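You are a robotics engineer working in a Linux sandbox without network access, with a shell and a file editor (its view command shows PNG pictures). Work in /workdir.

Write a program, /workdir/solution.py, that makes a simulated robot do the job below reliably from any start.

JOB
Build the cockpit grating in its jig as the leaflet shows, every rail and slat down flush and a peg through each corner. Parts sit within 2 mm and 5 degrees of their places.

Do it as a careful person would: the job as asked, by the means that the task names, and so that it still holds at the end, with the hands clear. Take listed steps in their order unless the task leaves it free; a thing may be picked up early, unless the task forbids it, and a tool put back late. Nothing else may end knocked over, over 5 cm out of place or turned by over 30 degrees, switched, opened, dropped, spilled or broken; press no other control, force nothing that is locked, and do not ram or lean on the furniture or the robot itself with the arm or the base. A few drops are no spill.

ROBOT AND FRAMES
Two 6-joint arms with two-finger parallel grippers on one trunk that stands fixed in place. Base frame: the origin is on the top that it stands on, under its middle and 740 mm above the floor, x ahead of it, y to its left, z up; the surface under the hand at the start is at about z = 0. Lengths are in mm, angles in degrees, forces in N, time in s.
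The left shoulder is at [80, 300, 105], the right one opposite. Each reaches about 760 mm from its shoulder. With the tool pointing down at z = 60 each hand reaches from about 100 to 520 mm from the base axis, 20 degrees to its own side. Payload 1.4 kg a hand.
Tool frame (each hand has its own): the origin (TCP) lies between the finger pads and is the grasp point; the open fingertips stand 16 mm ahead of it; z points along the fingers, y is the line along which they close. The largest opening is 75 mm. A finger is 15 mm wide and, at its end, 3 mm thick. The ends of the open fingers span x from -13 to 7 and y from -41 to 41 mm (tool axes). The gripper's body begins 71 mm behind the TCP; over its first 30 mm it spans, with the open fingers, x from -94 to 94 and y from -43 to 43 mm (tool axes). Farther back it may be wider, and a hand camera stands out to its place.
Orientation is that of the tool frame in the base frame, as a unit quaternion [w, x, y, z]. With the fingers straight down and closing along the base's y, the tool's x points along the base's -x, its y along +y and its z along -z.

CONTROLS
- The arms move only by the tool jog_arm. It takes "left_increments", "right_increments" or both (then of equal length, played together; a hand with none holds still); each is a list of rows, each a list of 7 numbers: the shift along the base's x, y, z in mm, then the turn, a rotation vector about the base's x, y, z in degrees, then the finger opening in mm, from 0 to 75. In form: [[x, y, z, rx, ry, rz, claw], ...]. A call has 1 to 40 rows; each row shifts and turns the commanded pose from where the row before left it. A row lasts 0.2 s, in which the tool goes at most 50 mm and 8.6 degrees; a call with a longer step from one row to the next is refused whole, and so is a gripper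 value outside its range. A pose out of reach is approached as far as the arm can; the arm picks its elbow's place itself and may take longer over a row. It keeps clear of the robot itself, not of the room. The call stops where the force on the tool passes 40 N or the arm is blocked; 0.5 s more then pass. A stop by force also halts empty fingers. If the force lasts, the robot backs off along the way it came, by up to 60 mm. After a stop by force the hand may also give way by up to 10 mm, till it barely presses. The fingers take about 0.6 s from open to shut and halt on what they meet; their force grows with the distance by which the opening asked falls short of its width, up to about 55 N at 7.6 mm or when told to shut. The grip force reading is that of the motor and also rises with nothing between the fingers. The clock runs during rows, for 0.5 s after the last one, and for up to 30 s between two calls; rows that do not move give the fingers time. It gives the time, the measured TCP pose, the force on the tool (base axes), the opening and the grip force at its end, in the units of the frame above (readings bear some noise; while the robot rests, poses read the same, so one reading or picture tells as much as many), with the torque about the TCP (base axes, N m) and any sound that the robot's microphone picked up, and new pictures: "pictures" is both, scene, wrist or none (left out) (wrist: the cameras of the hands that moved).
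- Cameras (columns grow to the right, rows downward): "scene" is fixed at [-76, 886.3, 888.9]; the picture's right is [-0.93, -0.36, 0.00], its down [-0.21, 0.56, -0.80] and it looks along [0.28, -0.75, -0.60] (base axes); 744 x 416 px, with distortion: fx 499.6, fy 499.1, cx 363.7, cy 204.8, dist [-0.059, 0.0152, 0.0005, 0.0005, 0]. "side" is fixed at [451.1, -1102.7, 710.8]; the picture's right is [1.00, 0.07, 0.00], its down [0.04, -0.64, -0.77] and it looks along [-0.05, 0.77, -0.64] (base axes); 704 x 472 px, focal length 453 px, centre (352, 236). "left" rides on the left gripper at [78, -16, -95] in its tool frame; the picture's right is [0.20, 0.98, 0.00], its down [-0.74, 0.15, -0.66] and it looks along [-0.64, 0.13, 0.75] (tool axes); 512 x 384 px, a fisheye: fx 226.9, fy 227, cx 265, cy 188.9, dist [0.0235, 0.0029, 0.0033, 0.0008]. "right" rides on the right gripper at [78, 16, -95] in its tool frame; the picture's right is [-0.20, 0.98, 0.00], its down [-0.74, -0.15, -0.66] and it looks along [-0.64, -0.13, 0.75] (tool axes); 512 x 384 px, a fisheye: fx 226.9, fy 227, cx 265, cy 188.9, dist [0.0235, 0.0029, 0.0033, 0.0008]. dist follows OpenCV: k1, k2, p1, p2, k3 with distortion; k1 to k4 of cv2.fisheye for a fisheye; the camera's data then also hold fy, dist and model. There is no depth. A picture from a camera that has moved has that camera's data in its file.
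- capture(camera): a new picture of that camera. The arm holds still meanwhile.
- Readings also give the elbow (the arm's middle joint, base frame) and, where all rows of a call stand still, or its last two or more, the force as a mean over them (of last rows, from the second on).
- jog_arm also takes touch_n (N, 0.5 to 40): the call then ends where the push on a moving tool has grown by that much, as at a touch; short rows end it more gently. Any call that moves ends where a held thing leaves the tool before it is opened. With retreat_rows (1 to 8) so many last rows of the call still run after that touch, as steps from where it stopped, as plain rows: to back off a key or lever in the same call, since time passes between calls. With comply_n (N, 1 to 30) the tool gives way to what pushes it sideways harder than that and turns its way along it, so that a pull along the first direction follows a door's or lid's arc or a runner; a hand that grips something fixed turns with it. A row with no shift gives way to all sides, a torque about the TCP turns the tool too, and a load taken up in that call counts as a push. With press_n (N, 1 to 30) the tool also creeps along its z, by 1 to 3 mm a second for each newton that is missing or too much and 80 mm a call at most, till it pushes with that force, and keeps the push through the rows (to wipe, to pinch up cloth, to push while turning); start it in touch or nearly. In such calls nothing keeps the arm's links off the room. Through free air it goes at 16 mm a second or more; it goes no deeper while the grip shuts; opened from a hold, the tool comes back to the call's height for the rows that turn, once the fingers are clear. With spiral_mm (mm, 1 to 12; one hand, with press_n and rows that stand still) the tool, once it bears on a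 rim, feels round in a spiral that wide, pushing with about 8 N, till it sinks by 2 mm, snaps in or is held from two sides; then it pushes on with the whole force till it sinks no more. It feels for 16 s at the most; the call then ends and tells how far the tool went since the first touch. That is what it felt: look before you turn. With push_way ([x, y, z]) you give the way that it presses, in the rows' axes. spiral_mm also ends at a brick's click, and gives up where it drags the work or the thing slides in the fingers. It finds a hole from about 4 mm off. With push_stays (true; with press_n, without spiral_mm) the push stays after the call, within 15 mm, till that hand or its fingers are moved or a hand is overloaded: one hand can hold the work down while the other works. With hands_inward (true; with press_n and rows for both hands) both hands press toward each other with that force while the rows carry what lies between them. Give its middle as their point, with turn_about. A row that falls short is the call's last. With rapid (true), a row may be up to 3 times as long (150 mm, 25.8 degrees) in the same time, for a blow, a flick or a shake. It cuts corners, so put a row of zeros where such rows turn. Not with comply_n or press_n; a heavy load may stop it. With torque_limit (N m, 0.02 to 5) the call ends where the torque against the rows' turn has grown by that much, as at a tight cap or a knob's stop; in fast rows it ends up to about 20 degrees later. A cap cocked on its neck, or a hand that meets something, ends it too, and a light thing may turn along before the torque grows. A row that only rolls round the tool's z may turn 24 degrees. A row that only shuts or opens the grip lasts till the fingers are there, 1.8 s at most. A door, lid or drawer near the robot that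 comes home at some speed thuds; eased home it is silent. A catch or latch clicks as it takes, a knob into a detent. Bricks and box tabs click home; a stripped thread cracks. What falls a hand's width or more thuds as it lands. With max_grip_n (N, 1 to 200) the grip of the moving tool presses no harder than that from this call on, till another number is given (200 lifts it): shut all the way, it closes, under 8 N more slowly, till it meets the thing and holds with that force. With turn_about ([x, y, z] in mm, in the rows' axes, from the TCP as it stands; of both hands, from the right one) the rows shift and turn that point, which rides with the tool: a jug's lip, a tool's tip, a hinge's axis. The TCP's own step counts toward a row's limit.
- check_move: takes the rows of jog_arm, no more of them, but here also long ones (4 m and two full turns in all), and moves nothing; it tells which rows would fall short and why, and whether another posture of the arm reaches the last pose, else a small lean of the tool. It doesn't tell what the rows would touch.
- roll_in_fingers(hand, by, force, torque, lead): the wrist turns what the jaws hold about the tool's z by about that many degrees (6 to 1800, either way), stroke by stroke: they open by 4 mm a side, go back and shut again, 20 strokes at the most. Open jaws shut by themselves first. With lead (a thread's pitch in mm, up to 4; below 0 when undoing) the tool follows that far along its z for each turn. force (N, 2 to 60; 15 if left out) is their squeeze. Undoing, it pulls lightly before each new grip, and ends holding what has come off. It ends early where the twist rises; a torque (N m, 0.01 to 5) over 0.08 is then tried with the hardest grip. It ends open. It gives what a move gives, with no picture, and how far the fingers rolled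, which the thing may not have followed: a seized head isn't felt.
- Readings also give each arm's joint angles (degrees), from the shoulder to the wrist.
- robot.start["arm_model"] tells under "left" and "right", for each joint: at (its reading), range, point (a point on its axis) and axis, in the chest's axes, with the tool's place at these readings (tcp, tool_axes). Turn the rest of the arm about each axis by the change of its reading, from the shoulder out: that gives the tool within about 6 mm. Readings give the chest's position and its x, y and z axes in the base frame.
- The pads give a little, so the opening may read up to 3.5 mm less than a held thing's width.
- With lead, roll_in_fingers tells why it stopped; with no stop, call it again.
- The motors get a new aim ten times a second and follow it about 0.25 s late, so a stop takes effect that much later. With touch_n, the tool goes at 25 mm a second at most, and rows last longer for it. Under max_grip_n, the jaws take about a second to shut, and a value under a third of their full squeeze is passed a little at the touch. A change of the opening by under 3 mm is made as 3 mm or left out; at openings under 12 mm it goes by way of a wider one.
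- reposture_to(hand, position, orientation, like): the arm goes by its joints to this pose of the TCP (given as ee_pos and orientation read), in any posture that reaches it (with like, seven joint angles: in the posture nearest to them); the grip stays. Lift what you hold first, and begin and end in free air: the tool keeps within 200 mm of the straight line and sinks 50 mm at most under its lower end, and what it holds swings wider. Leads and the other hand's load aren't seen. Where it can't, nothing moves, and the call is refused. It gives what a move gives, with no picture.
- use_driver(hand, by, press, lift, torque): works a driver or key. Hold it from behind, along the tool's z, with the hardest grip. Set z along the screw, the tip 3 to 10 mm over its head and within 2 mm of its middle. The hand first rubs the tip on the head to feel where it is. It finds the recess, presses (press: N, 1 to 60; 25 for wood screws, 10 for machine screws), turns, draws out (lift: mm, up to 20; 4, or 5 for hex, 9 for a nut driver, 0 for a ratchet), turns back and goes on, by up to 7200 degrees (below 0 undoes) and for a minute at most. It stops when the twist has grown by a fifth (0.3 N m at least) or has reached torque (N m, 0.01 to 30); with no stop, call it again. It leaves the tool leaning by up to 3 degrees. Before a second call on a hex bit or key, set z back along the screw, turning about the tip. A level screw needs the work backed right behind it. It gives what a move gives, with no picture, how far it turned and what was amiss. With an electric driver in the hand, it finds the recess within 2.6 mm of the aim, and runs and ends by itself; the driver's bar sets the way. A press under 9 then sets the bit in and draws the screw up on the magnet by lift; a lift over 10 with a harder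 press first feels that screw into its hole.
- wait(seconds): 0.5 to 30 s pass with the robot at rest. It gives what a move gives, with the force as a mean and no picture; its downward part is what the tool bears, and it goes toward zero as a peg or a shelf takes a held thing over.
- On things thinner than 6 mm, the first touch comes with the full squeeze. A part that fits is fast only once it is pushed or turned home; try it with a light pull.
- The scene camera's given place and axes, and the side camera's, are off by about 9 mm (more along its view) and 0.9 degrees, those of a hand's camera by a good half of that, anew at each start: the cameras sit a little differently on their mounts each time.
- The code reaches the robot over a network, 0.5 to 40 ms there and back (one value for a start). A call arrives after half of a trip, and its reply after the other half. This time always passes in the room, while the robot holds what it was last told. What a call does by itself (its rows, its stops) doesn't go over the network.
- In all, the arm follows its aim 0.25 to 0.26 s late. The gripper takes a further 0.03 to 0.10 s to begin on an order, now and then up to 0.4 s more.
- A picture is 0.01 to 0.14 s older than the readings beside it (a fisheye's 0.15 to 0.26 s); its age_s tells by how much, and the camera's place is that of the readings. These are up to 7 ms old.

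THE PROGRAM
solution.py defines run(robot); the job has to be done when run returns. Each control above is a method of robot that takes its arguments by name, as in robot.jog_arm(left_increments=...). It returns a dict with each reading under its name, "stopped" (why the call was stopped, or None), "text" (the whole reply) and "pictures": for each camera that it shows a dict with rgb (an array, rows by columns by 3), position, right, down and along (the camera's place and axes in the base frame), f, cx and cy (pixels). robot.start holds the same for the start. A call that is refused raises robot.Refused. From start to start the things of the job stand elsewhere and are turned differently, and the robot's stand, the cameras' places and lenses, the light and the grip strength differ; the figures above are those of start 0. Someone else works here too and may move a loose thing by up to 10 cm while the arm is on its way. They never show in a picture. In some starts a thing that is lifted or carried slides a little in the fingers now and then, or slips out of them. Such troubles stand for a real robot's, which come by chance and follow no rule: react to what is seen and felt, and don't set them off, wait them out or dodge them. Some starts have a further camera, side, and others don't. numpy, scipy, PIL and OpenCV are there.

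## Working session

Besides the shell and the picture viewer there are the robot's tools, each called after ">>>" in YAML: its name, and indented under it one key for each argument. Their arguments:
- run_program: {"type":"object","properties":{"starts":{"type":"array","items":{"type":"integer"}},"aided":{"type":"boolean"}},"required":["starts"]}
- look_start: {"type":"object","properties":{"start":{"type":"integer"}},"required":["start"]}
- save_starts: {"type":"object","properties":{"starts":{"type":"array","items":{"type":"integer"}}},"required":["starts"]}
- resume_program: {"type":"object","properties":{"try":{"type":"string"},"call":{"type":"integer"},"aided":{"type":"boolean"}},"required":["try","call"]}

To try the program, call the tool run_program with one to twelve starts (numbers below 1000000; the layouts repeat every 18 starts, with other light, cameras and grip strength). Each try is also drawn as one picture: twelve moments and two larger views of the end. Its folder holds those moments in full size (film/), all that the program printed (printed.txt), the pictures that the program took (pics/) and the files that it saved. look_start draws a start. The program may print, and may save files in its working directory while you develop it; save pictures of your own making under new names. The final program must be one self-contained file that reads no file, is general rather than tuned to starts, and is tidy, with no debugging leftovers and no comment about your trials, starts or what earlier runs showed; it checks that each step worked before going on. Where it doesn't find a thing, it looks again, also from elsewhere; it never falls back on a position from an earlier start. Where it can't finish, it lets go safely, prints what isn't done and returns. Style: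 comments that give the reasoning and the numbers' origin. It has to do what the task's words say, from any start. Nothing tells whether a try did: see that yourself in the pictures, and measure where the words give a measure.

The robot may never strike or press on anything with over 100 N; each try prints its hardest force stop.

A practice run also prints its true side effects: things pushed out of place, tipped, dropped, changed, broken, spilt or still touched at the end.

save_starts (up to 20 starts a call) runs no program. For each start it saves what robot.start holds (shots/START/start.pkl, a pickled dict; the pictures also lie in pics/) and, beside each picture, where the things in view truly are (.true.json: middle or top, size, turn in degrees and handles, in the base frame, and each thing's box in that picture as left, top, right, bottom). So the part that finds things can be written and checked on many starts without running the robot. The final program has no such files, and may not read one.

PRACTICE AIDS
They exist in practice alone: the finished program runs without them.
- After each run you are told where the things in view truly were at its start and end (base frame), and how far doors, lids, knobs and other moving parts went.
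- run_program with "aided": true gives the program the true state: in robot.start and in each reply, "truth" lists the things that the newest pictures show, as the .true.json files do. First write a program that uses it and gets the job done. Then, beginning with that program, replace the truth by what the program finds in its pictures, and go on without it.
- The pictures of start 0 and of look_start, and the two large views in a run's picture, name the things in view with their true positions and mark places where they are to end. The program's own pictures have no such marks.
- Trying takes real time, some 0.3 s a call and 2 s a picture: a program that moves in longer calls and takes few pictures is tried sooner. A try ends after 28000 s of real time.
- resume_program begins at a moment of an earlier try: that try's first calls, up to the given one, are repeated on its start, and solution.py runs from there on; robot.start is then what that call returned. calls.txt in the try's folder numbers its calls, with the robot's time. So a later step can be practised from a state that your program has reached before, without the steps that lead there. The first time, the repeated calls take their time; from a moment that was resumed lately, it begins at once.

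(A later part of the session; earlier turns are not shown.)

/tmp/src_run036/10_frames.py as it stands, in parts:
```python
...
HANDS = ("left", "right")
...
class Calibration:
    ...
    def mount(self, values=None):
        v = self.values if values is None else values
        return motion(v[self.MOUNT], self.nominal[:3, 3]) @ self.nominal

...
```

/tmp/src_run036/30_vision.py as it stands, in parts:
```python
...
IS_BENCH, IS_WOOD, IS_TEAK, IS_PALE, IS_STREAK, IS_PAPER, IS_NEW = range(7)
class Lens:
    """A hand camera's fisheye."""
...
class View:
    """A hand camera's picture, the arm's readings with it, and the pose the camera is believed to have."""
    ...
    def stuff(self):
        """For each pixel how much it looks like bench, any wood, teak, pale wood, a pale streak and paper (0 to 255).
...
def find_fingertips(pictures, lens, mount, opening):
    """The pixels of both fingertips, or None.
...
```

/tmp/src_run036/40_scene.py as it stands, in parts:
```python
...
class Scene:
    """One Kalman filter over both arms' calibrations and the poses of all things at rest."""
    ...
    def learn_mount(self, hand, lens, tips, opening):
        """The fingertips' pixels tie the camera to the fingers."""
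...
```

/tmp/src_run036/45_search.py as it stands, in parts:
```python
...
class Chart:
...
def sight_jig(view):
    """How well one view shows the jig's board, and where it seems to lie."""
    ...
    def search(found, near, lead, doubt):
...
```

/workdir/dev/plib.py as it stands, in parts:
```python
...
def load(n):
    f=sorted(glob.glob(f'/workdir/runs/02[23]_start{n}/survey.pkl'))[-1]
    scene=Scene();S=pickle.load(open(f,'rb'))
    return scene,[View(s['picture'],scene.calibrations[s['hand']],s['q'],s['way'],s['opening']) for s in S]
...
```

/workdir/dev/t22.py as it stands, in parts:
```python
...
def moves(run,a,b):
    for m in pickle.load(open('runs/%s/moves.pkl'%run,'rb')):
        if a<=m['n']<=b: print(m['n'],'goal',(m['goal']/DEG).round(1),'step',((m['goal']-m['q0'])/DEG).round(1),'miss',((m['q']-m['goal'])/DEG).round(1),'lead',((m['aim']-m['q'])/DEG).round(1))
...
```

View /tmp/a.png

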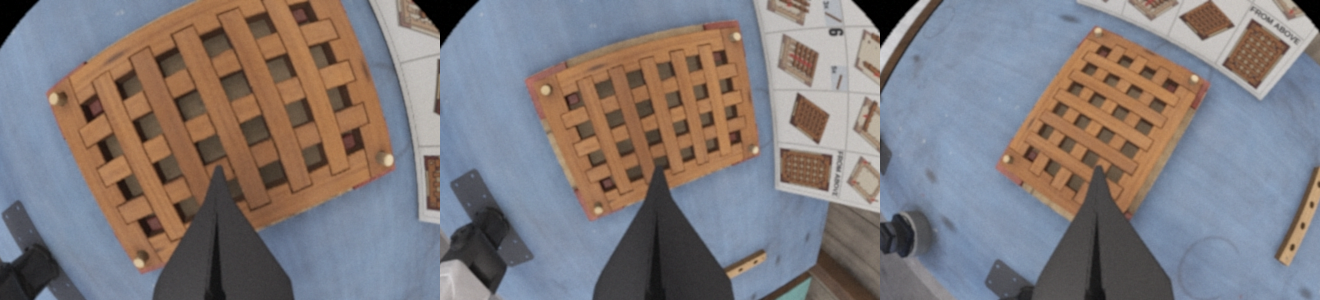

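>>> run_program:
  starts: [55,56,57,59,62,63,66,68,70,71]
  aided: false

```text
start 55: the program ran to its end; ended at 1885 s after 871 calls; force stops 0; side effects: none; picture: runs/037_start55/film.png
truly, at the start (base frame, mm): long rail middle [342.0, -27.0, 10.0], turned 180.0 degrees; long rail middle [321.0, 54.0, 10.0], turned 171.0 degrees; short rail middle [160.0, -504.0, 10.0], turned 162.0 degrees; short rail middle [204.0, -332.0, 10.0], turned 83.0 degrees; corner peg middle [550.0, -457.0, 17.0], turned -19.0 degrees; corner peg middle [514.0, -336.0, 17.0], turned 97.0 degrees; corner peg middle [440.0, -316.0, 17.0], turned 110.0 degrees; corner peg middle [568.0, -692.0, 17.0], turned -111.0 degrees; long bearer middle [479.0, 313.0, 10.0], turned -171.0 degrees; long bearer middle [337.0, 155.0, 10.0], turned 4.0 degrees; long bearer middle [361.0, 216.0, 10.0], turned 1.0 degrees; cross slat middle [363.0, -396.0, 11.0], turned -100.0 degrees; cross slat middle [442.0, -441.0, 10.0], turned -101.0 degrees; cross slat middle [250.0, -641.0, 10.0], turned -158.0 degrees; cross slat middle [504.0, -454.0, 10.0], turned -90.0 degrees; cross slat middle [611.0, -495.0, 10.0], turned 86.0 degrees
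truly, at the end (base frame, mm): long rail middle [252.0, 1.0, 10.0], turned 35.0 degrees; long rail middle [113.0, 113.0, 10.0], turned 75.0 degrees; short rail middle [160.0, -504.0, 10.0], turned 162.0 degrees; short rail middle [204.0, -332.0, 10.0], turned 83.0 degrees; corner peg middle [550.0, -457.0, 17.0], turned -19.0 degrees; corner peg middle [514.0, -336.0, 17.0], turned 97.0 degrees; corner peg middle [440.0, -316.0, 17.0], turned 110.0 degrees; corner peg middle [568.0, -692.0, 17.0], turned -111.0 degrees; long bearer middle [479.0, 313.0, 10.0], turned -171.0 degrees; long bearer middle [337.0, 155.0, 10.0], turned 4.0 degrees; long bearer middle [361.0, 216.0, 10.0], turned 1.0 degrees; cross slat middle [363.0, -396.0, 11.0], turned -100.0 degrees; cross slat middle [442.0, -441.0, 10.0], turned -101.0 degrees; cross slat middle [250.0, -641.0, 10.0], turned -158.0 degrees; cross slat middle [504.0, -454.0, 10.0], turned -90.0 degrees; cross slat middle [611.0, -495.0, 10.0], turned 86.0 degrees
Not done: 2 x long rail to fit, 2 x short rail to fit, 4 x corner peg to fit, 3 x long bearer to fit, 5 x cross slat to fit

start 56: the program ran to its end; ended at 1757 s after 857 calls; force stops 0; side effects: none; picture: runs/037_start56/film.png
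truly, at the start (base frame, mm): long rail middle [243.0, 5.0, 10.0], turned 177.0 degrees; long rail middle [337.0, 98.0, 10.0], turned -1.0 degrees; short rail middle [220.0, -372.0, 10.0], turned 87.0 degrees; short rail middle [124.0, -491.0, 10.0], turned -114.0 degrees; corner peg middle [570.0, -390.0, 17.0], turned 109.0 degrees; corner peg middle [454.0, -494.0, 17.0], turned 163.0 degrees; corner peg middle [483.0, -545.0, 23.0], turned 165.0 degrees; corner peg middle [420.0, -667.0, 17.0], turned 91.0 degrees; long bearer middle [430.0, 174.0, 10.0], turned 1.0 degrees; long bearer middle [304.0, 235.0, 10.0], turned 11.0 degrees; long bearer middle [250.0, 342.0, 10.0], turned 159.0 degrees; cross slat middle [277.0, -412.0, 10.0], turned -85.0 degrees; cross slat middle [346.0, -355.0, 10.0], turned -101.0 degrees; cross slat middle [415.0, -364.0, 10.0], turned -98.0 degrees; cross slat middle [477.0, -383.0, 10.0], turned -81.0 degrees; cross slat middle [693.0, -439.0, 10.0], turned 105.0 degrees
truly, at the end (base frame, mm): long rail middle [346.0, -50.0, 22.0], turned -180.0 degrees; long rail middle [346.0, -231.0, 22.0], turned 0.0 degrees; short rail middle [213.0, -141.0, 22.0], turned -90.0 degrees; short rail middle [478.0, -140.0, 22.0], turned 90.0 degrees; corner peg middle [477.0, -50.0, 29.0], turned 160.0 degrees; corner peg middle [477.0, -230.0, 29.0], turned -167.0 degrees; corner peg middle [213.0, -50.0, 29.0], turned -115.0 degrees; corner peg middle [213.0, -231.0, 29.0], turned 165.0 degrees; long bearer middle [345.0, -141.0, 22.0], turned 0.0 degrees; long bearer middle [345.0, -99.0, 22.0], turned 0.0 degrees; long bearer middle [345.0, -182.0, 22.0], turned 0.0 degrees; cross slat middle [262.0, -141.0, 22.0], turned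 90.0 degrees; cross slat middle [388.0, -140.0, 22.0], turned -90.0 degrees; cross slat middle [421.0, -237.0, 42.0], turned -120.0 degrees; cross slat middle [346.0, -141.0, 22.0], turned -90.0 degrees; cross slat middle [304.0, -141.0, 22.0], turned -90.0 degrees
Not done: 1 x cross slat to fit

start 57: the program ran to its end; ended at 972 s after 539 calls; force stops 0; side effects: none; picture: runs/037_start57/film.png
truly, at the start (base frame, mm): long rail middle [330.0, -24.0, 10.0], turned 175.0 degrees; long rail middle [385.0, 45.0, 10.0], turned 2.0 degrees; short rail middle [196.0, -323.0, 10.0], turned -92.0 degrees; short rail middle [302.0, -489.0, 10.0], turned 88.0 degrees; corner peg middle [414.0, -548.0, 17.0], turned 173.0 degrees; corner peg middle [107.0, -414.0, 17.0], turned -3.0 degrees; corner peg middle [590.0, -540.0, 17.0], turned -178.0 degrees; corner peg middle [240.0, -532.0, 17.0], turned 162.0 degrees; long bearer middle [369.0, 111.0, 10.0], turned 2.0 degrees; long bearer middle [471.0, 155.0, 10.0], turned -1.0 degrees; long bearer middle [337.0, 244.0, 10.0], turned 11.0 degrees; cross slat middle [368.0, -438.0, 10.0], turned -98.0 degrees; cross slat middle [418.0, -425.0, 10.0], turned -87.0 degrees; cross slat middle [467.0, -433.0, 10.0], turned -92.0 degrees; cross slat middle [692.0, -439.0, 10.0], turned -6.0 degrees; cross slat middle [708.0, -593.0, 10.0], turned -60.0 degrees
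truly, at the end (base frame, mm): long rail middle [395.0, -100.0, 22.0], turned -180.0 degrees; long rail middle [395.0, -281.0, 22.0], turned 0.0 degrees; short rail middle [528.0, -190.0, 22.0], turned 90.0 degrees; short rail middle [263.0, -191.0, 22.0], turned -90.0 degrees; corner peg middle [527.0, -280.0, 29.0], turned 155.0 degrees; corner peg middle [263.0, -100.0, 29.0], turned 109.0 degrees; corner peg middle [527.0, -100.0, 29.0], turned -144.0 degrees; corner peg middle [263.0, -281.0, 29.0], turned -140.0 degrees; long bearer middle [395.0, -148.0, 22.0], turned 0.0 degrees; long bearer middle [395.0, -233.0, 22.0], turned 0.0 degrees; long bearer middle [395.0, -190.0, 22.0], turned 0.0 degrees; cross slat middle [395.0, -190.0, 22.0], turned 90.0 degrees; cross slat middle [437.0, -190.0, 22.0], turned 90.0 degrees; cross slat middle [479.0, -190.0, 22.0], turned -90.0 degrees; cross slat middle [353.0, -191.0, 22.0], turned 90.0 degrees; cross slat middle [311.0, -191.0, 22.0], turned 90.0 degrees
The grating is built.

start 59: the program ran to its end; ended at 951 s after 507 calls; force stops 0; side effects: none; picture: runs/037_start59/film.png
truly, at the start (base frame, mm): long rail middle [303.0, -33.0, 10.0], turned 173.0 degrees; long rail middle [374.0, 42.0, 10.0], turned -3.0 degrees; short rail middle [182.0, -509.0, 10.0], turned 144.0 degrees; short rail middle [309.0, -452.0, 10.0], turned 90.0 degrees; corner peg middle [156.0, -367.0, 17.0], turned -108.0 degrees; corner peg middle [341.0, -592.0, 17.0], turned -94.0 degrees; corner peg middle [576.0, -549.0, 17.0], turned 51.0 degrees; corner peg middle [597.0, -515.0, 17.0], turned -4.0 degrees; long bearer middle [336.0, 114.0, 10.0], turned 0.0 degrees; long bearer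 middle [436.0, 298.0, 10.0], turned -174.0 degrees; long bearer middle [379.0, 212.0, 10.0], turned 166.0 degrees; cross slat middle [377.0, -455.0, 10.0], turned -90.0 degrees; cross slat middle [417.0, -422.0, 10.0], turned -88.0 degrees; cross slat middle [535.0, -425.0, 10.0], turned -95.0 degrees; cross slat middle [707.0, -576.0, 10.0], turned 110.0 degrees; cross slat middle [467.0, -447.0, 10.0], turned 88.0 degrees
truly, at the end (base frame, mm): long rail middle [394.0, -101.0, 22.0], turned 180.0 degrees; long rail middle [396.0, -281.0, 22.0], turned 0.0 degrees; short rail middle [263.0, -191.0, 22.0], turned -90.0 degrees; short rail middle [527.0, -191.0, 22.0], turned 90.0 degrees; corner peg middle [263.0, -101.0, 29.0], turned -15.0 degrees; corner peg middle [263.0, -281.0, 29.0], turned -41.0 degrees; corner peg middle [527.0, -281.0, 29.0], turned 96.0 degrees; corner peg middle [527.0, -101.0, 29.0], turned 44.0 degrees; long bearer middle [395.0, -149.0, 22.0], turned 0.0 degrees; long bearer middle [395.0, -233.0, 22.0], turned -180.0 degrees; long bearer middle [395.0, -191.0, 22.0], turned 0.0 degrees; cross slat middle [437.0, -191.0, 22.0], turned 90.0 degrees; cross slat middle [353.0, -191.0, 22.0], turned 90.0 degrees; cross slat middle [395.0, -191.0, 22.0], turned 90.0 degrees; cross slat middle [311.0, -191.0, 22.0], turned -90.0 degrees; cross slat middle [479.0, -191.0, 22.0], turned -90.0 degrees
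The grating is built.

start 62: the program ran to its end; ended at 846 s after 462 calls; force stops 0; side effects: none; picture: runs/037_start62/film.png
truly, at the start (base frame, mm): long rail middle [219.0, -50.0, 10.0], turned -178.0 degrees; long rail middle [279.0, 11.0, 10.0], turned 2.0 degrees; short rail middle [0.0, -477.0, 10.0], turned 112.0 degrees; short rail middle [186.0, -425.0, 10.0], turned 80.0 degrees; corner peg middle [427.0, -539.0, 17.0], turned 114.0 degrees; corner peg middle [582.0, -606.0, 17.0], turned -115.0 degrees; corner peg middle [154.0, -593.0, 17.0], turned 99.0 degrees; corner peg middle [142.0, -560.0, 17.0], turned 177.0 degrees; long bearer middle [322.0, 64.0, 10.0], turned 2.0 degrees; long bearer middle [238.0, 113.0, 10.0], turned 2.0 degrees; long bearer middle [278.0, 295.0, 10.0], turned -167.0 degrees; cross slat middle [249.0, -411.0, 10.0], turned -92.0 degrees; cross slat middle [311.0, -465.0, 10.0], turned -79.0 degrees; cross slat middle [403.0, -702.0, 10.0], turned 34.0 degrees; cross slat middle [370.0, -429.0, 10.0], turned 95.0 degrees; cross slat middle [517.0, -523.0, 10.0], turned -87.0 degrees
truly, at the end (base frame, mm): long rail middle [296.0, -100.0, 22.0], turned -180.0 degrees; long rail middle [296.0, -281.0, 22.0], turned 0.0 degrees; short rail middle [428.0, -190.0, 22.0], turned 90.0 degrees; short rail middle [163.0, -190.0, 22.0], turned -90.0 degrees; corner peg middle [427.0, -100.0, 29.0], turned 161.0 degrees; corner peg middle [163.0, -280.0, 29.0], turned 133.0 degrees; corner peg middle [163.0, -100.0, 29.0], turned -116.0 degrees; corner peg middle [427.0, -280.0, 29.0], turned -113.0 degrees; long bearer middle [296.0, -148.0, 22.0], turned 0.0 degrees; long bearer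 middle [296.0, -232.0, 22.0], turned 0.0 degrees; long bearer middle [296.0, -190.0, 22.0], turned 0.0 degrees; cross slat middle [254.0, -190.0, 22.0], turned 90.0 degrees; cross slat middle [338.0, -190.0, 22.0], turned 90.0 degrees; cross slat middle [212.0, -191.0, 22.0], turned 90.0 degrees; cross slat middle [380.0, -190.0, 22.0], turned -90.0 degrees; cross slat middle [296.0, -190.0, 22.0], turned 90.0 degrees
The grating is built.

start 63: the program ran to its end; ended at 881 s after 497 calls; force stops 0; side effects: none; picture: runs/037_start63/film.png
truly, at the start (base frame, mm): long rail middle [360.0, -86.0, 10.0], turned -6.0 degrees; long rail middle [371.0, 5.0, 10.0], turned -1.0 degrees; short rail middle [174.0, -376.0, 10.0], turned -106.0 degrees; short rail middle [269.0, -468.0, 10.0], turned 99.0 degrees; corner peg middle [491.0, -563.0, 17.0], turned -80.0 degrees; corner peg middle [317.0, -694.0, 17.0], turned 84.0 degrees; corner peg middle [524.0, -483.0, 17.0], turned 125.0 degrees; corner peg middle [339.0, -560.0, 17.0], turned 15.0 degrees; long bearer middle [395.0, 52.0, 10.0], turned 0.0 degrees; long bearer middle [384.0, 94.0, 10.0], turned 3.0 degrees; long bearer middle [408.0, 230.0, 10.0], turned 169.0 degrees; cross slat middle [375.0, -469.0, 10.0], turned -92.0 degrees; cross slat middle [428.0, -496.0, 10.0], turned -94.0 degrees; cross slat middle [646.0, -606.0, 10.0], turned 164.0 degrees; cross slat middle [430.0, -727.0, 10.0], turned 168.0 degrees; cross slat middle [663.0, -532.0, 10.0], turned 10.0 degrees
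truly, at the end (base frame, mm): long rail middle [395.0, -330.0, 22.0], turned 0.0 degrees; long rail middle [395.0, -149.0, 22.0], turned 180.0 degrees; short rail middle [263.0, -240.0, 22.0], turned -90.0 degrees; short rail middle [528.0, -240.0, 22.0], turned 90.0 degrees; corner peg middle [527.0, -150.0, 29.0], turned -18.0 degrees; corner peg middle [263.0, -330.0, 29.0], turned 138.0 degrees; corner peg middle [263.0, -149.0, 29.0], turned 176.0 degrees; corner peg middle [527.0, -330.0, 29.0], turned 111.0 degrees; long bearer middle [395.0, -197.0, 22.0], turned 0.0 degrees; long bearer middle [395.0, -281.0, 22.0], turned 0.0 degrees; long bearer middle [395.0, -239.0, 22.0], turned 180.0 degrees; cross slat middle [437.0, -240.0, 22.0], turned 90.0 degrees; cross slat middle [353.0, -240.0, 22.0], turned -90.0 degrees; cross slat middle [395.0, -239.0, 22.0], turned -90.0 degrees; cross slat middle [479.0, -240.0, 22.0], turned -90.0 degrees; cross slat middle [311.0, -239.0, 22.0], turned 90.0 degrees
The grating is built.

start 66: the program ran to its end; ended at 949 s after 410 calls; force stops 0; side effects: none; picture: runs/037_start66/film.png
truly, at the start (base frame, mm): long rail middle [357.0, -25.0, 10.0], turned 173.0 degrees; long rail middle [395.0, 44.0, 10.0], turned 0.0 degrees; short rail middle [139.0, -524.0, 10.0], turned -160.0 degrees; short rail middle [313.0, -459.0, 10.0], turned 90.0 degrees; corner peg middle [374.0, -328.0, 17.0], turned -37.0 degrees; corner peg middle [238.0, -384.0, 17.0], turned 79.0 degrees; corner peg middle [667.0, -527.0, 17.0], turned 132.0 degrees; corner peg middle [417.0, -383.0, 17.0], turned 118.0 degrees; long bearer middle [413.0, 115.0, 10.0], turned -4.0 degrees; long bearer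 middle [270.0, 315.0, 10.0], turned -25.0 degrees; long bearer middle [357.0, 204.0, 10.0], turned 0.0 degrees; cross slat middle [368.0, -441.0, 10.0], turned -94.0 degrees; cross slat middle [467.0, -388.0, 11.0], turned 81.0 degrees; cross slat middle [538.0, -693.0, 10.0], turned -180.0 degrees; cross slat middle [515.0, -445.0, 10.0], turned -90.0 degrees; cross slat middle [587.0, -465.0, 10.0], turned -78.0 degrees
truly, at the end (base frame, mm): long rail middle [357.0, -25.0, 10.0], turned 173.0 degrees; long rail middle [395.0, 44.0, 10.0], turned 0.0 degrees; short rail middle [139.0, -524.0, 10.0], turned -160.0 degrees; short rail middle [313.0, -459.0, 10.0], turned 90.0 degrees; corner peg middle [374.0, -328.0, 17.0], turned -37.0 degrees; corner peg middle [238.0, -384.0, 17.0], turned 79.0 degrees; corner peg middle [667.0, -527.0, 17.0], turned 132.0 degrees; corner peg middle [417.0, -383.0, 17.0], turned 118.0 degrees; long bearer middle [413.0, 115.0, 10.0], turned -4.0 degrees; long bearer middle [270.0, 315.0, 10.0], turned -25.0 degrees; long bearer middle [357.0, 204.0, 10.0], turned 0.0 degrees; cross slat middle [368.0, -441.0, 10.0], turned -94.0 degrees; cross slat middle [206.0, -686.0, 10.0], turned 24.0 degrees; cross slat middle [538.0, -693.0, 10.0], turned -180.0 degrees; cross slat middle [515.0, -445.0, 10.0], turned -90.0 degrees; cross slat middle [587.0, -465.0, 10.0], turned -78.0 degrees
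Not done: 2 x long rail to fit, 2 x short rail to fit, 4 x corner peg to fit, 3 x long bearer to fit, 5 x cross slat to fit

start 68: the program ran to its end; ended at 982 s after 536 calls; force stops 0; side effects: none; picture: runs/037_start68/film.png
truly, at the start (base frame, mm): long rail middle [392.0, -20.0, 10.0], turned -174.0 degrees; long rail middle [402.0, 56.0, 10.0], turned 180.0 degrees; short rail middle [244.0, -429.0, 10.0], turned -92.0 degrees; short rail middle [324.0, -426.0, 10.0], turned 85.0 degrees; corner peg middle [611.0, -582.0, 17.0], turned -22.0 degrees; corner peg middle [235.0, -575.0, 17.0], turned 88.0 degrees; corner peg middle [569.0, -419.0, 17.0], turned 104.0 degrees; corner peg middle [443.0, -530.0, 17.0], turned 32.0 degrees; long bearer middle [374.0, 134.0, 10.0], turned 4.0 degrees; long bearer middle [395.0, 338.0, 10.0], turned 169.0 degrees; long bearer middle [429.0, 220.0, 10.0], turned -1.0 degrees; cross slat middle [150.0, -370.0, 10.0], turned 79.0 degrees; cross slat middle [395.0, -455.0, 10.0], turned -96.0 degrees; cross slat middle [384.0, -699.0, 10.0], turned -5.0 degrees; cross slat middle [504.0, -401.0, 10.0], turned 90.0 degrees; cross slat middle [685.0, -505.0, 10.0], turned -169.0 degrees
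truly, at the end (base frame, mm): long rail middle [396.0, -281.0, 22.0], turned 0.0 degrees; long rail middle [396.0, -100.0, 22.0], turned -180.0 degrees; short rail middle [263.0, -191.0, 22.0], turned -90.0 degrees; short rail middle [528.0, -190.0, 22.0], turned 90.0 degrees; corner peg middle [527.0, -280.0, 29.0], turned 11.0 degrees; corner peg middle [263.0, -281.0, 29.0], turned 149.0 degrees; corner peg middle [527.0, -100.0, 29.0], turned 140.0 degrees; corner peg middle [263.0, -100.0, 29.0], turned 114.0 degrees; long bearer middle [396.0, -191.0, 22.0], turned 0.0 degrees; long bearer middle [396.0, -233.0, 22.0], turned 0.0 degrees; long bearer middle [396.0, -149.0, 22.0], turned 0.0 degrees; cross slat middle [312.0, -191.0, 22.0], turned 90.0 degrees; cross slat middle [438.0, -190.0, 22.0], turned 90.0 degrees; cross slat middle [396.0, -191.0, 22.0], turned 90.0 degrees; cross slat middle [480.0, -191.0, 22.0], turned -90.0 degrees; cross slat middle [354.0, -191.0, 22.0], turned -90.0 degrees
The grating is built.

start 70: the program ran to its end; ended at 885 s after 478 calls; force stops 0; side effects: none; picture: runs/037_start70/film.png
truly, at the start (base frame, mm): long rail middle [361.0, -26.0, 10.0], turned -175.0 degrees; long rail middle [394.0, 48.0, 10.0], turned 0.0 degrees; short rail middle [254.0, -457.0, 10.0], turned -89.0 degrees; short rail middle [338.0, -458.0, 10.0], turned 87.0 degrees; corner peg middle [587.0, -472.0, 17.0], turned 38.0 degrees; corner peg middle [335.0, -643.0, 17.0], turned 96.0 degrees; corner peg middle [518.0, -338.0, 17.0], turned -32.0 degrees; corner peg middle [458.0, -533.0, 17.0], turned -171.0 degrees; long bearer middle [417.0, 99.0, 10.0], turned 0.0 degrees; long bearer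 middle [416.0, 173.0, 10.0], turned 17.0 degrees; long bearer middle [488.0, 301.0, 10.0], turned 167.0 degrees; cross slat middle [464.0, -707.0, 10.0], turned -34.0 degrees; cross slat middle [177.0, -371.0, 10.0], turned 99.0 degrees; cross slat middle [431.0, -423.0, 10.0], turned 59.0 degrees; cross slat middle [530.0, -462.0, 10.0], turned 89.0 degrees; cross slat middle [662.0, -527.0, 10.0], turned -117.0 degrees
truly, at the end (base frame, mm): long rail middle [396.0, -100.0, 22.0], turned -180.0 degrees; long rail middle [395.0, -281.0, 22.0], turned 0.0 degrees; short rail middle [263.0, -191.0, 22.0], turned -90.0 degrees; short rail middle [528.0, -190.0, 22.0], turned 90.0 degrees; corner peg middle [527.0, -100.0, 29.0], turned 70.0 degrees; corner peg middle [527.0, -280.0, 29.0], turned -178.0 degrees; corner peg middle [263.0, -101.0, 29.0], turned 26.0 degrees; corner peg middle [263.0, -281.0, 29.0], turned -126.0 degrees; long bearer middle [395.0, -191.0, 22.0], turned 0.0 degrees; long bearer middle [395.0, -149.0, 22.0], turned 0.0 degrees; long bearer middle [395.0, -233.0, 22.0], turned -180.0 degrees; cross slat middle [396.0, -191.0, 22.0], turned 90.0 degrees; cross slat middle [438.0, -190.0, 22.0], turned -90.0 degrees; cross slat middle [480.0, -190.0, 22.0], turned 90.0 degrees; cross slat middle [354.0, -191.0, 22.0], turned -90.0 degrees; cross slat middle [311.0, -191.0, 22.0], turned -90.0 degrees
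The grating is built.

start 71: the program ran to its end; ended at 1101 s after 577 calls; force stops 0; side effects: none; picture: runs/037_start71/film.png
truly, at the start (base frame, mm): long rail middle [383.0, -29.0, 10.0], turned 175.0 degrees; long rail middle [399.0, 53.0, 10.0], turned -1.0 degrees; short rail middle [119.0, -512.0, 10.0], turned -20.0 degrees; short rail middle [290.0, -422.0, 10.0], turned 94.0 degrees; corner peg middle [313.0, -680.0, 17.0], turned -60.0 degrees; corner peg middle [652.0, -518.0, 17.0], turned -87.0 degrees; corner peg middle [355.0, -733.0, 17.0], turned 83.0 degrees; corner peg middle [349.0, -532.0, 17.0], turned 114.0 degrees; long bearer middle [273.0, 116.0, 10.0], turned 1.0 degrees; long bearer middle [395.0, 153.0, 10.0], turned 0.0 degrees; long bearer middle [321.0, 235.0, 10.0], turned -8.0 degrees; cross slat middle [399.0, -400.0, 10.0], turned -95.0 degrees; cross slat middle [434.0, -642.0, 10.0], turned -4.0 degrees; cross slat middle [456.0, -446.0, 10.0], turned -82.0 degrees; cross slat middle [613.0, -648.0, 10.0], turned 98.0 degrees; cross slat middle [655.0, -430.0, 10.0], turned -18.0 degrees
truly, at the end (base frame, mm): long rail middle [396.0, -99.0, 22.0], turned 180.0 degrees; long rail middle [395.0, -280.0, 22.0], turned 0.0 degrees; short rail middle [528.0, -190.0, 22.0], turned 90.0 degrees; short rail middle [263.0, -190.0, 22.0], turned -90.0 degrees; corner peg middle [263.0, -279.0, 29.0], turned -9.0 degrees; corner peg middle [528.0, -100.0, 29.0], turned -45.0 degrees; corner peg middle [527.0, -281.0, 29.0], turned 146.0 degrees; corner peg middle [263.0, -99.0, 29.0], turned -160.0 degrees; long bearer middle [396.0, -190.0, 22.0], turned 0.0 degrees; long bearer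 middle [396.0, -148.0, 22.0], turned 0.0 degrees; long bearer middle [396.0, -232.0, 22.0], turned 0.0 degrees; cross slat middle [396.0, -190.0, 22.0], turned -90.0 degrees; cross slat middle [480.0, -191.0, 22.0], turned 90.0 degrees; cross slat middle [438.0, -190.0, 22.0], turned 90.0 degrees; cross slat middle [311.0, -189.0, 22.0], turned 90.0 degrees; cross slat middle [354.0, -190.0, 22.0], turned 90.0 degrees
The grating is built.
```

```bash
cd /workdir && for s in 55 66 56; do python dev/s.py 037 $s | cut -c1-1500; done; grep -E "SURVEYED" runs/037_start55/out.txt runs/037_start66/out.txt | cut -c1-220 | head -12
```

```text
037_start55  S84{'long rail': 2, 'short rail': 1, 'corner peg': 1, 'long bearer': 3}IIII[105 lost cp(535,-442)]IIIII S173 173:lr(526,-5)rW[192 lost lr(507,-86)]WW[214 !the part doesn't go in]DI 227:CHECK 227:lr(241,-21)rWW~W[263 !the part doesn't go in]D~ 271:CHECK 271:lr(-9,-627)rWWW[312 !the part doesn't go in]D 322:CHECK 322:lr(340,86)r[!!330 stopped in row 6 (right hand): the held thing left the tool; th][330 !the long rail slipped out][330 lost lr(341,89)]I 336:lr(346,86)r[338 lost lr(345,87)][338 !something has been moved]I[341 lost lb(588,74)][341 lost lb(639,117)]I 350:lr(518,-70)rWWW[390 !the part doesn't go in]D~ 398:CHECK 398:lr(76,-644)rWWW~[433 !the part doesn't go in]D~ 441:CHECK 441:lr(-40,-552)r[!!449 stopped in row 5 (right hand): the held thing left the tool; th][449 !the long rail slipped out][449 lost lr(-42,-557)]I 455:lr(-39,-553)rWWW~[492 lost cp(458,-388)][494 !the part doesn't go in]DI S542 542:CHECK 542:lr(365,-28)rWWW~[577 !the part doesn't go in]D[!!578 stopped in row 6 (right hand): the held thing left the tool; th][578 !the long rail slipped out][578 lost lr(486,-183)]I 585:CHECK 585:lr(492,-261)rWWW~[622 !the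 part doesn't go in]D~ 630:CHECK 630:lr(-52,-615)rWW~W[670 !the part doesn't go in]D~ 678:CHECK 678:lr(552,-59)rWWW[719 !the part doesn't go in]D~ 727:CHECK 727:lr(341,-14)rWWW[768 !the part doesn't go in]D 777:CHECK 777:lr(28,-663)rWWW~[817 !the part doesn't go in]D 826:CHECK 826:lr(-16,-586)r~WWW[862 !the part doesn't go in]D~ #871 t1885 E

037_start66  S84{'long rail': 2, 'long bearer': 3, 'leaflet': 1}I[86 !no free way]I[!!89 None | ["right hand out of reach, approached as far as the arm c][89 !the arm was stopped]II S136{'long rail': 1, 'long bearer': 2}I 142:cs(394,-331)r[142 !no free way] 142:cs(394,-331)r[142 !no free way] 142:cs(394,-331)rD[159 lost lr(156,-35)]I S199{'long rail': 2, 'long bearer': 1}I S239{'long rail': 2, 'long bearer': 1}II S285{'long rail': 2, 'long bearer': 1}I S325{'long rail': 2, 'long bearer': 1}I S365{'long rail': 2, 'long bearer': 1}I[369 !no free way] S403{'long rail': 2, 'long bearer': 1}I #410 t948 END cpu 144 mem 580 open {'long rail': [0, 1], 'short rail': [0, 1], 'corner peg': [0, 1, 2, 3], 'long bearer' 

037_start56  S50 50:lr(338,94)rW+ 73:lr(243,2)lW+ 99:sr(121,-491)rW+ 121:sr(218,-374)rW+ 141:cp(450,-497)rW+ 164:cp(479,-548)rWppp+ 191:cp(415,-671)rWppp+ 219:cp(567,-393)rW+ 244:lb(432,171)lW+ 268:lb(306,232)lW+ 293:lb(253,340)lD 310:lb(192,147)rW+ 332:cs(275,-414)rWW+ 363:cs(413,-367)r[!!373 stopped in row 7 (right hand): the held thing left the tool; th][373 !the cross slat slipped out][373 lost cs(432,-158)]I S414{'cross slat': 1} 414:cs(475,-386)rWWW[467 !the part doesn't go in]D 479:CHECK 487:cs(344,-357)rW+ 511:cs(198,76)rWWW[552 !the part doesn't go in]D 560:CHECK[566 lost cs(401,-390)]I 572:cs(373,-420)rD[590 lost cs(114,-608)]I 594:cs(114,-608)rD[612 lost cs(273,-659)]I 616:cs(274,-660)rW+ 637:SWING[643 lost cs(653,-475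)]I 650:cs(651,-464)rW+[673 lost cs(415,-27)]I S714{'cross slat': 1} 714:CHECK S754{'cross slat': 1} S788{'cross slat': 1} S822{'cross slat': 1} S856{'cross slat': 1} #857 t1757 END cpu 234 mem 349 open {'cross slat': [4]} 

runs/037_start55/out.txt:#84 t159 SURVEYED absent {'long rail': 2, 'short rail': 1, 'corner peg': 1, 'long bearer': 3} leads [[452.0, -364.0, 10.0], [630.0, -92.0, 17.0], [620.0, -154.0, 17.0], [175.0, -374.0, 17.0], [47
runs/037_start55/out.txt:#173 t407 SURVEYED absent {} leads [[454.0, -366.0, 10.0]] fingers []
runs/037_start55/out.txt:#542 t1193 SURVEYED absent {} leads [[559.0, -420.0, 17.0]] fingers []
runs/037_start66/out.txt:#84 t156 SURVEYED absent {'long rail': 2, 'long bearer': 3, 'leaflet': 1} leads [[107.0, -205.0, 17.0], [134.0, -271.0, 17.0], [160.0, -338.0, 17.0], [113.0, -225.0, 10.0]] fingers []
runs/037_start66/out.txt:#136 t303 SURVEYED absent {'long rail': 1, 'long bearer': 2} leads [[110.0, -203.0, 16.0]] fingers []
runs/037_start66/out.txt:#199 t445 SURVEYED absent {'long rail': 2, 'long bearer': 1} leads [[109.0, -202.0, 16.0]] fingers []
runs/037_start66/out.txt:#239 t539 SURVEYED absent {'long rail': 2, 'long bearer': 1} leads [[109.0, -200.0, 16.0], [117.0, -233.0, 10.0]] fingers []
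runs/037_start66/out.txt:#285 t641 SURVEYED absent {'long rail': 2, 'long bearer': 1} leads [[110.0, -202.0, 16.0]] fingers []
runs/037_start66/out.txt:#325 t733 SURVEYED absent {'long rail': 2, 'long bearer': 1} leads [[109.0, -202.0, 16.0]] fingers []
runs/037_start66/out.txt:#365 t827 SURVEYED absent {'long rail': 2, 'long bearer': 1} leads [[117.0, -234.0, 10.0]] fingers []
runs/037_start66/out.txt:#403 t920 SURVEYED absent {'long rail': 2, 'long bearer': 1} leads [[110.0, -203.0, 16.0]] fingers []
```

```bash
cd /workdir && head -c 700 runs/037_start55/calls.txt; ls runs/037_start55/pics | head -12 | tr '\n' ' '; cat runs/037_start55/pics/$(ls runs/037_start55/pics | grep json | sed -n 8p) | head -c 900; ls runs/037_start55 | grep -v -E "^(look_|o0|state_)"; sed -n 1,241p src/10_frames.py | grep -n "^def \|^class \|    def "
```

```text
1 4.2 s jog_arm
2 8.3 s jog_arm
3 12.7 s jog_arm
4 13.8 s jog_arm
5 13.9 s capture
6 16.6 s jog_arm
7 16.7 s capture
8 19.4 s jog_arm
9 20.6 s jog_arm
10 20.6 s capture
11 21.8 s jog_arm
12 21.8 s capture
13 24.6 s jog_arm
14 25.8 s jog_arm
15 25.8 s capture
16 27.4 s jog_arm
17 27.4 s capture
18 34.8 s jog_arm
19 34.8 s capture
20 37.6 s jog_arm
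21 37.6 s capture
22 40.4 s jog_arm
23 40.5 s capture
24 43.2 s jog_arm
25 43.3 s capture
26 47.8 s jog_arm
27 52.2 s jog_arm
28 53.5 s jog_arm
29 53.6 s capture
30 56.3 s jog_arm
31 56.4 s capture
32 59.1 s jog_arm
33 60.3 s jog_arm
34 60.3 s capture
35 61.5 s jog_arm
36 61.5 s capture
37 64.3 s jog_arm
38 65.7 s jog_arm
39 65.7 s capture
40 66.9 s000_left.json 000_left.png 000_right.json 000_right.png 000_scene.json 000_scene.png 000_side.json 000_side.png 007_left.json 007_left.png 009_left.json 009_left.png {"position": [374.5, 411.6, 353.2], "right": [0.9799, 0.0765, 0.1839], "down": [0.0575, -0.9926, 0.1062], "along": [0.1907, -0.0935, -0.9771], "f": 226.9, "cx": 265.0, "cy": 188.9, "fy": 227.0, "dist": [0.0235, 0.0029, 0.0033, 0.0008], "model": "fisheye", "age_s": 0.224}calls.txt
film
film.png
moves.pkl
out.txt
pics
printed.txt
solution.py
28:def rot_axis(axis, angle):
41:def rot_about(vector):
45:def rot_vector(R):
53:def pose(R=np.eye(3), p=(0, 0, 0)):
59:def shift(x=0.0, y=0.0, z=0.0):
63:def inverse(T):
68:def apply(T, points):
73:def unit(v):
77:def heading(T):
81:def motion(twist, centre):
87:def twist_between(T0, T1, centre):
92:def blend(T0, T1, share):
97:def spread(turn, move):
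117:def links(hand, q):
126:def forward(hand, q):
130:def solve_joints(hand, T):
148:def joint_room(q):
153:def read_pose(reply, hand):
159:def read_joints(reply, hand):
169:def nominal_mount(hand):
176:class Calibration:
193:    def __init__(self, hand):
198:    def gravity_torque(self, q):
207:    def base(self, v):
210:    def joint_error(self, q, way, v):
215:    def tool(self, q, way=0.0, values=None):
220:    def mount(self, values=None):
224:    def camera(self, q, way, values=None):
227:    def camera_slopes(self, q, way):
234:    def spare(self, q):
238:    def joints(self, T, way=0.0):
```

```bash
cd /workdir && sed -n 100,241p src/10_frames.py; cat > dev/sv.py <<'EOF'
"""first-survey views of any traced run"""
exec(open('/workdir/dev/rl.py').read())
def survey_pics(run):
    """(call, hand, picture, q, way, opening) up to the end of the first survey"""
    import re
    end=int(re.search(r'#(\d+) t\d+ SURVEYED',open('/workdir/runs/%s/out.txt'%run).read())[1])
    M=pickle.load(open('/workdir/runs/%s/moves.pkl'%run,'rb'));out=[]
    caps=[int(l.split()[0]) for l in open('/workdir/runs/%s/calls.txt'%run) if 'capture' in l]
    fs=sorted([f[:-5] for f in glob.glob('/workdir/runs/%s/pics/*.json'%run) if '/000_' not in f],key=lambda f:int(f.split('/')[-1].split('_')[0]))
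    for n,f in zip(caps,fs):
        if n>end: break
        p=json.load(open(f+'.json'));p['rgb']=cv2.imread(f+'.png')[:,:,::-1].copy();m=[m for m in M if m['n']<n][-1]
        out.append([n,m['hand'],p,m['q'],np.sign((m['q']-m['q0']).round(3)),0.,m['n']])
    for a,b in zip(out,out[1:]):
        if a[6]==b[6]: a[5]=75.
    return [o[:6] for o in out]
def start_scene(run):
    S=survey_pics(run);scene=Scene()
    for h in HANDS:
        c=scene.calibrations[h];pics=[cv2.imread('/workdir/runs/%s/pics/000_%s.png'%(run,h))[:,:,::-1]]+[s[2]['rgb'] for s in S if s[1]==h and s[5]>70];lens=Lens([s[2] for s in S if s[1]==h][0])
        tips=find_fingertips(pics,lens,c.mount(),74.9)
        if tips is not None: scene.learn_mount(h,lens,tips,74.9)
        else: print('no tips',run,h)
    return scene,[View(p,scene.calibrations[h],q,w,o) for n,h,p,q,w,o in S if o<70]
EOF
cat > dev/t64.py <<'EOF'
exec(open('/workdir/dev/sv.py').read())
rows=[]
for run in sys.argv[1:]:
    scene,views=start_scene(run);S=[sight_jig(v)[0] for v in views];print(run,' '.join('%s%.2f'%(v.calibration.hand[0],s) for v,s in zip(views,S)))
    for k in (4,11):
        v=views[k];rows.append(np.hstack([cv2.resize(im[:,:,::-1],None,fx=.6,fy=.6,interpolation=cv2.INTER_AREA) for im in (v.rgb,np.stack([v.stuff[IS_PALE],v.stuff[IS_TEAK],v.stuff[IS_BENCH]],-1))]))
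cv2.imwrite('/tmp/a.png',np.vstack([np.hstack(rows[k:k+2]) for k in range(0,len(rows),2)]))
EOF
python dev/t64.py 037_start55 037_start66 037_start57
```

```text
# ---------------------------------------------------------------- the arms' build
# Link sizes are those of robot.start["arm_model"]. Joints here are: base turn,
# shoulder, elbow, wrist pitch, wrist lean, roll; all zero with the upper arm
# upright and the tool pointing down.

DOWN = np.diag([-1.0, 1.0, -1.0])
ARM_BASE = {"left": np.array([60.0, 300, 105]), "right": np.array([60.0, -300, 105])}
READ_SIGN = {"left": np.array([-1, 1, 1, 1, 1, 1]), "right": np.array([1, 1, 1, 1, -1, -1])}
SHOULDER, UPPER_ARM, FOREARM, WRIST = 20.0, 264.0, (245.0, 60.0), 74.05
TOOL = pose(DOWN, (-44.0, 0, -166.25))
# The elbow is straight at -76 degrees; close to that the arm's joints no longer follow from the tool's pose.
JOINT_MIN = np.array([-148, -88, -63, -178, -88, -118]) * DEG
JOINT_MAX = np.array([148, 118, 85, -2, 88, 118]) * DEG


def links(hand, q):
    """The frames of the six links and of the tool."""
    q = np.moveaxis(q, -1, 0)
    steps = (pose(rot_z(q[0]), ARM_BASE[hand]), pose(rot_y(q[1]), (SHOULDER, 0, 0)),
             pose(rot_y(q[2]), (0, 0, UPPER_ARM)), pose(rot_y(q[3]), (FOREARM[0], 0, FOREARM[1])),
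             pose(rot_x(q[4]), (0, 0, -WRIST)), pose(rot_z(q[5])), TOOL)
    return list(itertools.accumulate(steps, np.matmul))


def forward(hand, q):
    return links(hand, q)[-1]


def solve_joints(hand, T):
    """Joint angles for a tool pose, with the elbow up."""
    flange = T @ inverse(TOOL)
    wx, wy, wz = np.moveaxis(flange[..., :3, 3] - ARM_BASE[hand], -1, 0)
    turn = np.arctan2(wy, wx)
    M = rot_z(-turn) @ flange[..., :3, :3]
    pitch = np.arctan2(M[..., 0, 2], M[..., 2, 2])
    x = np.hypot(wx, wy) - SHOULDER + WRIST * np.sin(pitch)
    z = wz + WRIST * np.cos(pitch)
    fore = np.hypot(*FOREARM)
    c = (x * x + z * z - UPPER_ARM ** 2 - fore ** 2) / (2 * UPPER_ARM * fore)
    bend = np.arccos(np.where(np.abs(c) < 1, c, np.nan))
    shoulder = np.arctan2(x, z) - np.arctan2(fore * np.sin(bend), UPPER_ARM + fore * c)
    elbow = bend - np.arctan2(*FOREARM)
    return np.stack([turn, shoulder, elbow, pitch - shoulder - elbow,
                     -np.arcsin(np.clip(M[..., 1, 2], -1, 1)), np.arctan2(M[..., 1, 0], M[..., 1, 1])], -1)


def joint_room(q):
    """How far the joint nearest to a limit is from it."""
    return np.nan_to_num(np.minimum(q - JOINT_MIN, JOINT_MAX - q).min(-1), nan=-1.0)


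def read_pose(reply, hand):
    w, *v = unit(np.array(reply[hand + "_orientation"], float))
    return pose(rot_about(unit(np.array(v)) * 2 * np.arctan2(np.linalg.norm(v), w)),
                reply[hand + "_ee_pos"])


def read_joints(reply, hand):
    """Joint readings are rounded to 0.1 degree, so they are refined by the finer position reading."""
    q = (np.delete(reply[hand + "_joint angles"], 2) - [0, 0, 90, 90, 90, 0]) * READ_SIGN[hand] * DEG
    T = forward(hand, q)
    J = np.array([twist_between(T, forward(hand, q + 1e-4 * e), T[:3, 3]) for e in np.eye(6)]).T / 1e-4
    weight = 1 / spread(0.06, 0.1) ** 2
    miss = twist_between(T, read_pose(reply, hand), T[:3, 3])
    return q + np.linalg.solve((J.T * weight) @ J + np.eye(6) / (0.04 * DEG) ** 2, J.T @ (weight * miss))


def nominal_mount(hand):
    """The hand camera in the tool frame, as the task gives it."""
    s = 1 if hand == "right" else -1
    u, _, v = np.linalg.svd([[-0.203 * s, -0.738, -0.643], [0.979, -0.153 * s, -0.133 * s], [0, -0.657, 0.754]])
    return pose(u @ v, (78, 16 * s, -94.4))


class Calibration:
    """Where an arm's tool and camera truly are, given its joint readings.

    The unknowns are joint offsets, the base's tilt and shift, the camera's mount,
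    the joints' sag under gravity and their backlash. They differ at each start
    and are learnt from the pictures. USUAL is what this kind of arm measures on
    average (sag in degrees a N m), and SPREAD how far one may be from that.
    """
    OFFSET, TILT, SHIFT, MOUNT, SAG, BACKLASH = (slice(0, 6), slice(6, 8), slice(8, 11), slice(11, 17),
                                                 slice(17, 21), slice(21, 27))
    SPREAD = np.r_[np.array([1.5, 1.5, 1.5, 3, 2, 2]) * DEG, [0.7 * DEG] * 2, [12] * 3, spread(0.6, 6),
                   np.array([0.05, 0.1, 0.4, 0.4]) * DEG, [0.06 * DEG] * 6]
    USUAL = np.r_[np.zeros(17), 0.04, -0.05, 0.75, 0.75, -0.16, [-0.06] * 5] * DEG
    # Rough masses (kg) and centres of the links after the base, and each one's joint axis.
    MASSES = ((1.5, (0, 0, 130), 1), (1.0, (122, 0, 54), 1), (0.5, (0, 0, -57), 1), (1.1, (0, 0, -55), 0))
    MEAN_TORQUE = np.array([8.0, 5.0, 0, 0])

    def __init__(self, hand):
        self.hand = hand
        self.values = self.USUAL.copy()
        self.nominal = nominal_mount(hand)

    def gravity_torque(self, q):
        frames = links(self.hand, q)[1:5]
        torque, mass, moment = [], 0, 0
        for T, (m, centre, axis) in zip(frames[::-1], self.MASSES[::-1]):
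            mass, moment = mass + m, moment + m * apply(T, centre)
            lever = moment - mass * T[..., :3, 3]
            torque.insert(0, 9.81e-3 * (lever[..., 0] * T[..., 1, axis] - lever[..., 1] * T[..., 0, axis]))
        return np.stack(torque, -1) - self.MEAN_TORQUE

    def base(self, v):
        return motion(np.r_[v[self.TILT], 0, v[self.SHIFT]], ARM_BASE[self.hand])

    def joint_error(self, q, way, v):
        error = np.zeros(np.shape(q)) + v[self.OFFSET] + v[self.BACKLASH] * way
        error[..., 1:5] += v[self.SAG] * self.gravity_torque(q)
        return error

    def tool(self, q, way=0.0, values=None):
        """`way` is the sense, -1 to 1, in which each joint moved last."""
        v = self.values if values is None else values
        return self.base(v) @ forward(self.hand, q + self.joint_error(q, way, v))

    def mount(self, values=None):
        v = self.values if values is None else values
        return motion(v[self.MOUNT], self.nominal[:3, 3]) @ self.nominal

    def camera(self, q, way, values=None):
        return self.tool(q, way, values) @ self.mount(values)

    def camera_slopes(self, q, way):
        """How the camera's twist changes with each unknown."""
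        T = self.camera(q, way)
        steps = self.SPREAD * 1e-3
        return np.array([twist_between(T, self.camera(q, way, self.values + step), T[:3, 3])
                         for step in np.diag(steps)]).T / steps

    def spare(self, q):
        """As `joint_room`; the limits hold both for the readings and for the true angles."""
        return np.minimum(joint_room(q), joint_room(q + self.values[self.OFFSET]))

    def joints(self, T, way=0.0):
        """The readings at which the tool truly is at T."""
        q = solve_joints(self.hand, inverse(self.base(self.values)) @ T)
        return q - self.joint_error(q, way, self.values)
037_start55 l0.59 l0.61 l0.00 l0.69 l0.62 l0.67 l0.65 l0.00 r0.00 r0.58 r0.00 r0.76 r0.00 r0.77 r0.75 r0.71 l0.59 l0.57 l0.00 l0.73 l0.00 l0.69 l0.67 l0.00 l0.00 l0.60 l0.55 l0.00 l0.64 l0.63 l0.57 l0.00
037_start66 l0.56 l0.64 l0.00 l0.66 l0.00 l0.66 l0.66 l0.61 r0.00 r0.57 r0.00 r0.79 r0.00 r0.78 r0.79 r0.75 l0.60 l0.56 l0.00 l0.72 l0.00 l0.74 l0.67 l0.62 l0.00 l0.61 l0.00 l0.61 l0.73 l0.64 l0.61 l0.58
037_start57 l0.63 l0.63 l0.00 l0.68 l0.77 l0.69 l0.69 l0.60 r0.54 r0.58 r0.56 r0.77 r0.00 r0.80 r0.83 r0.80
```

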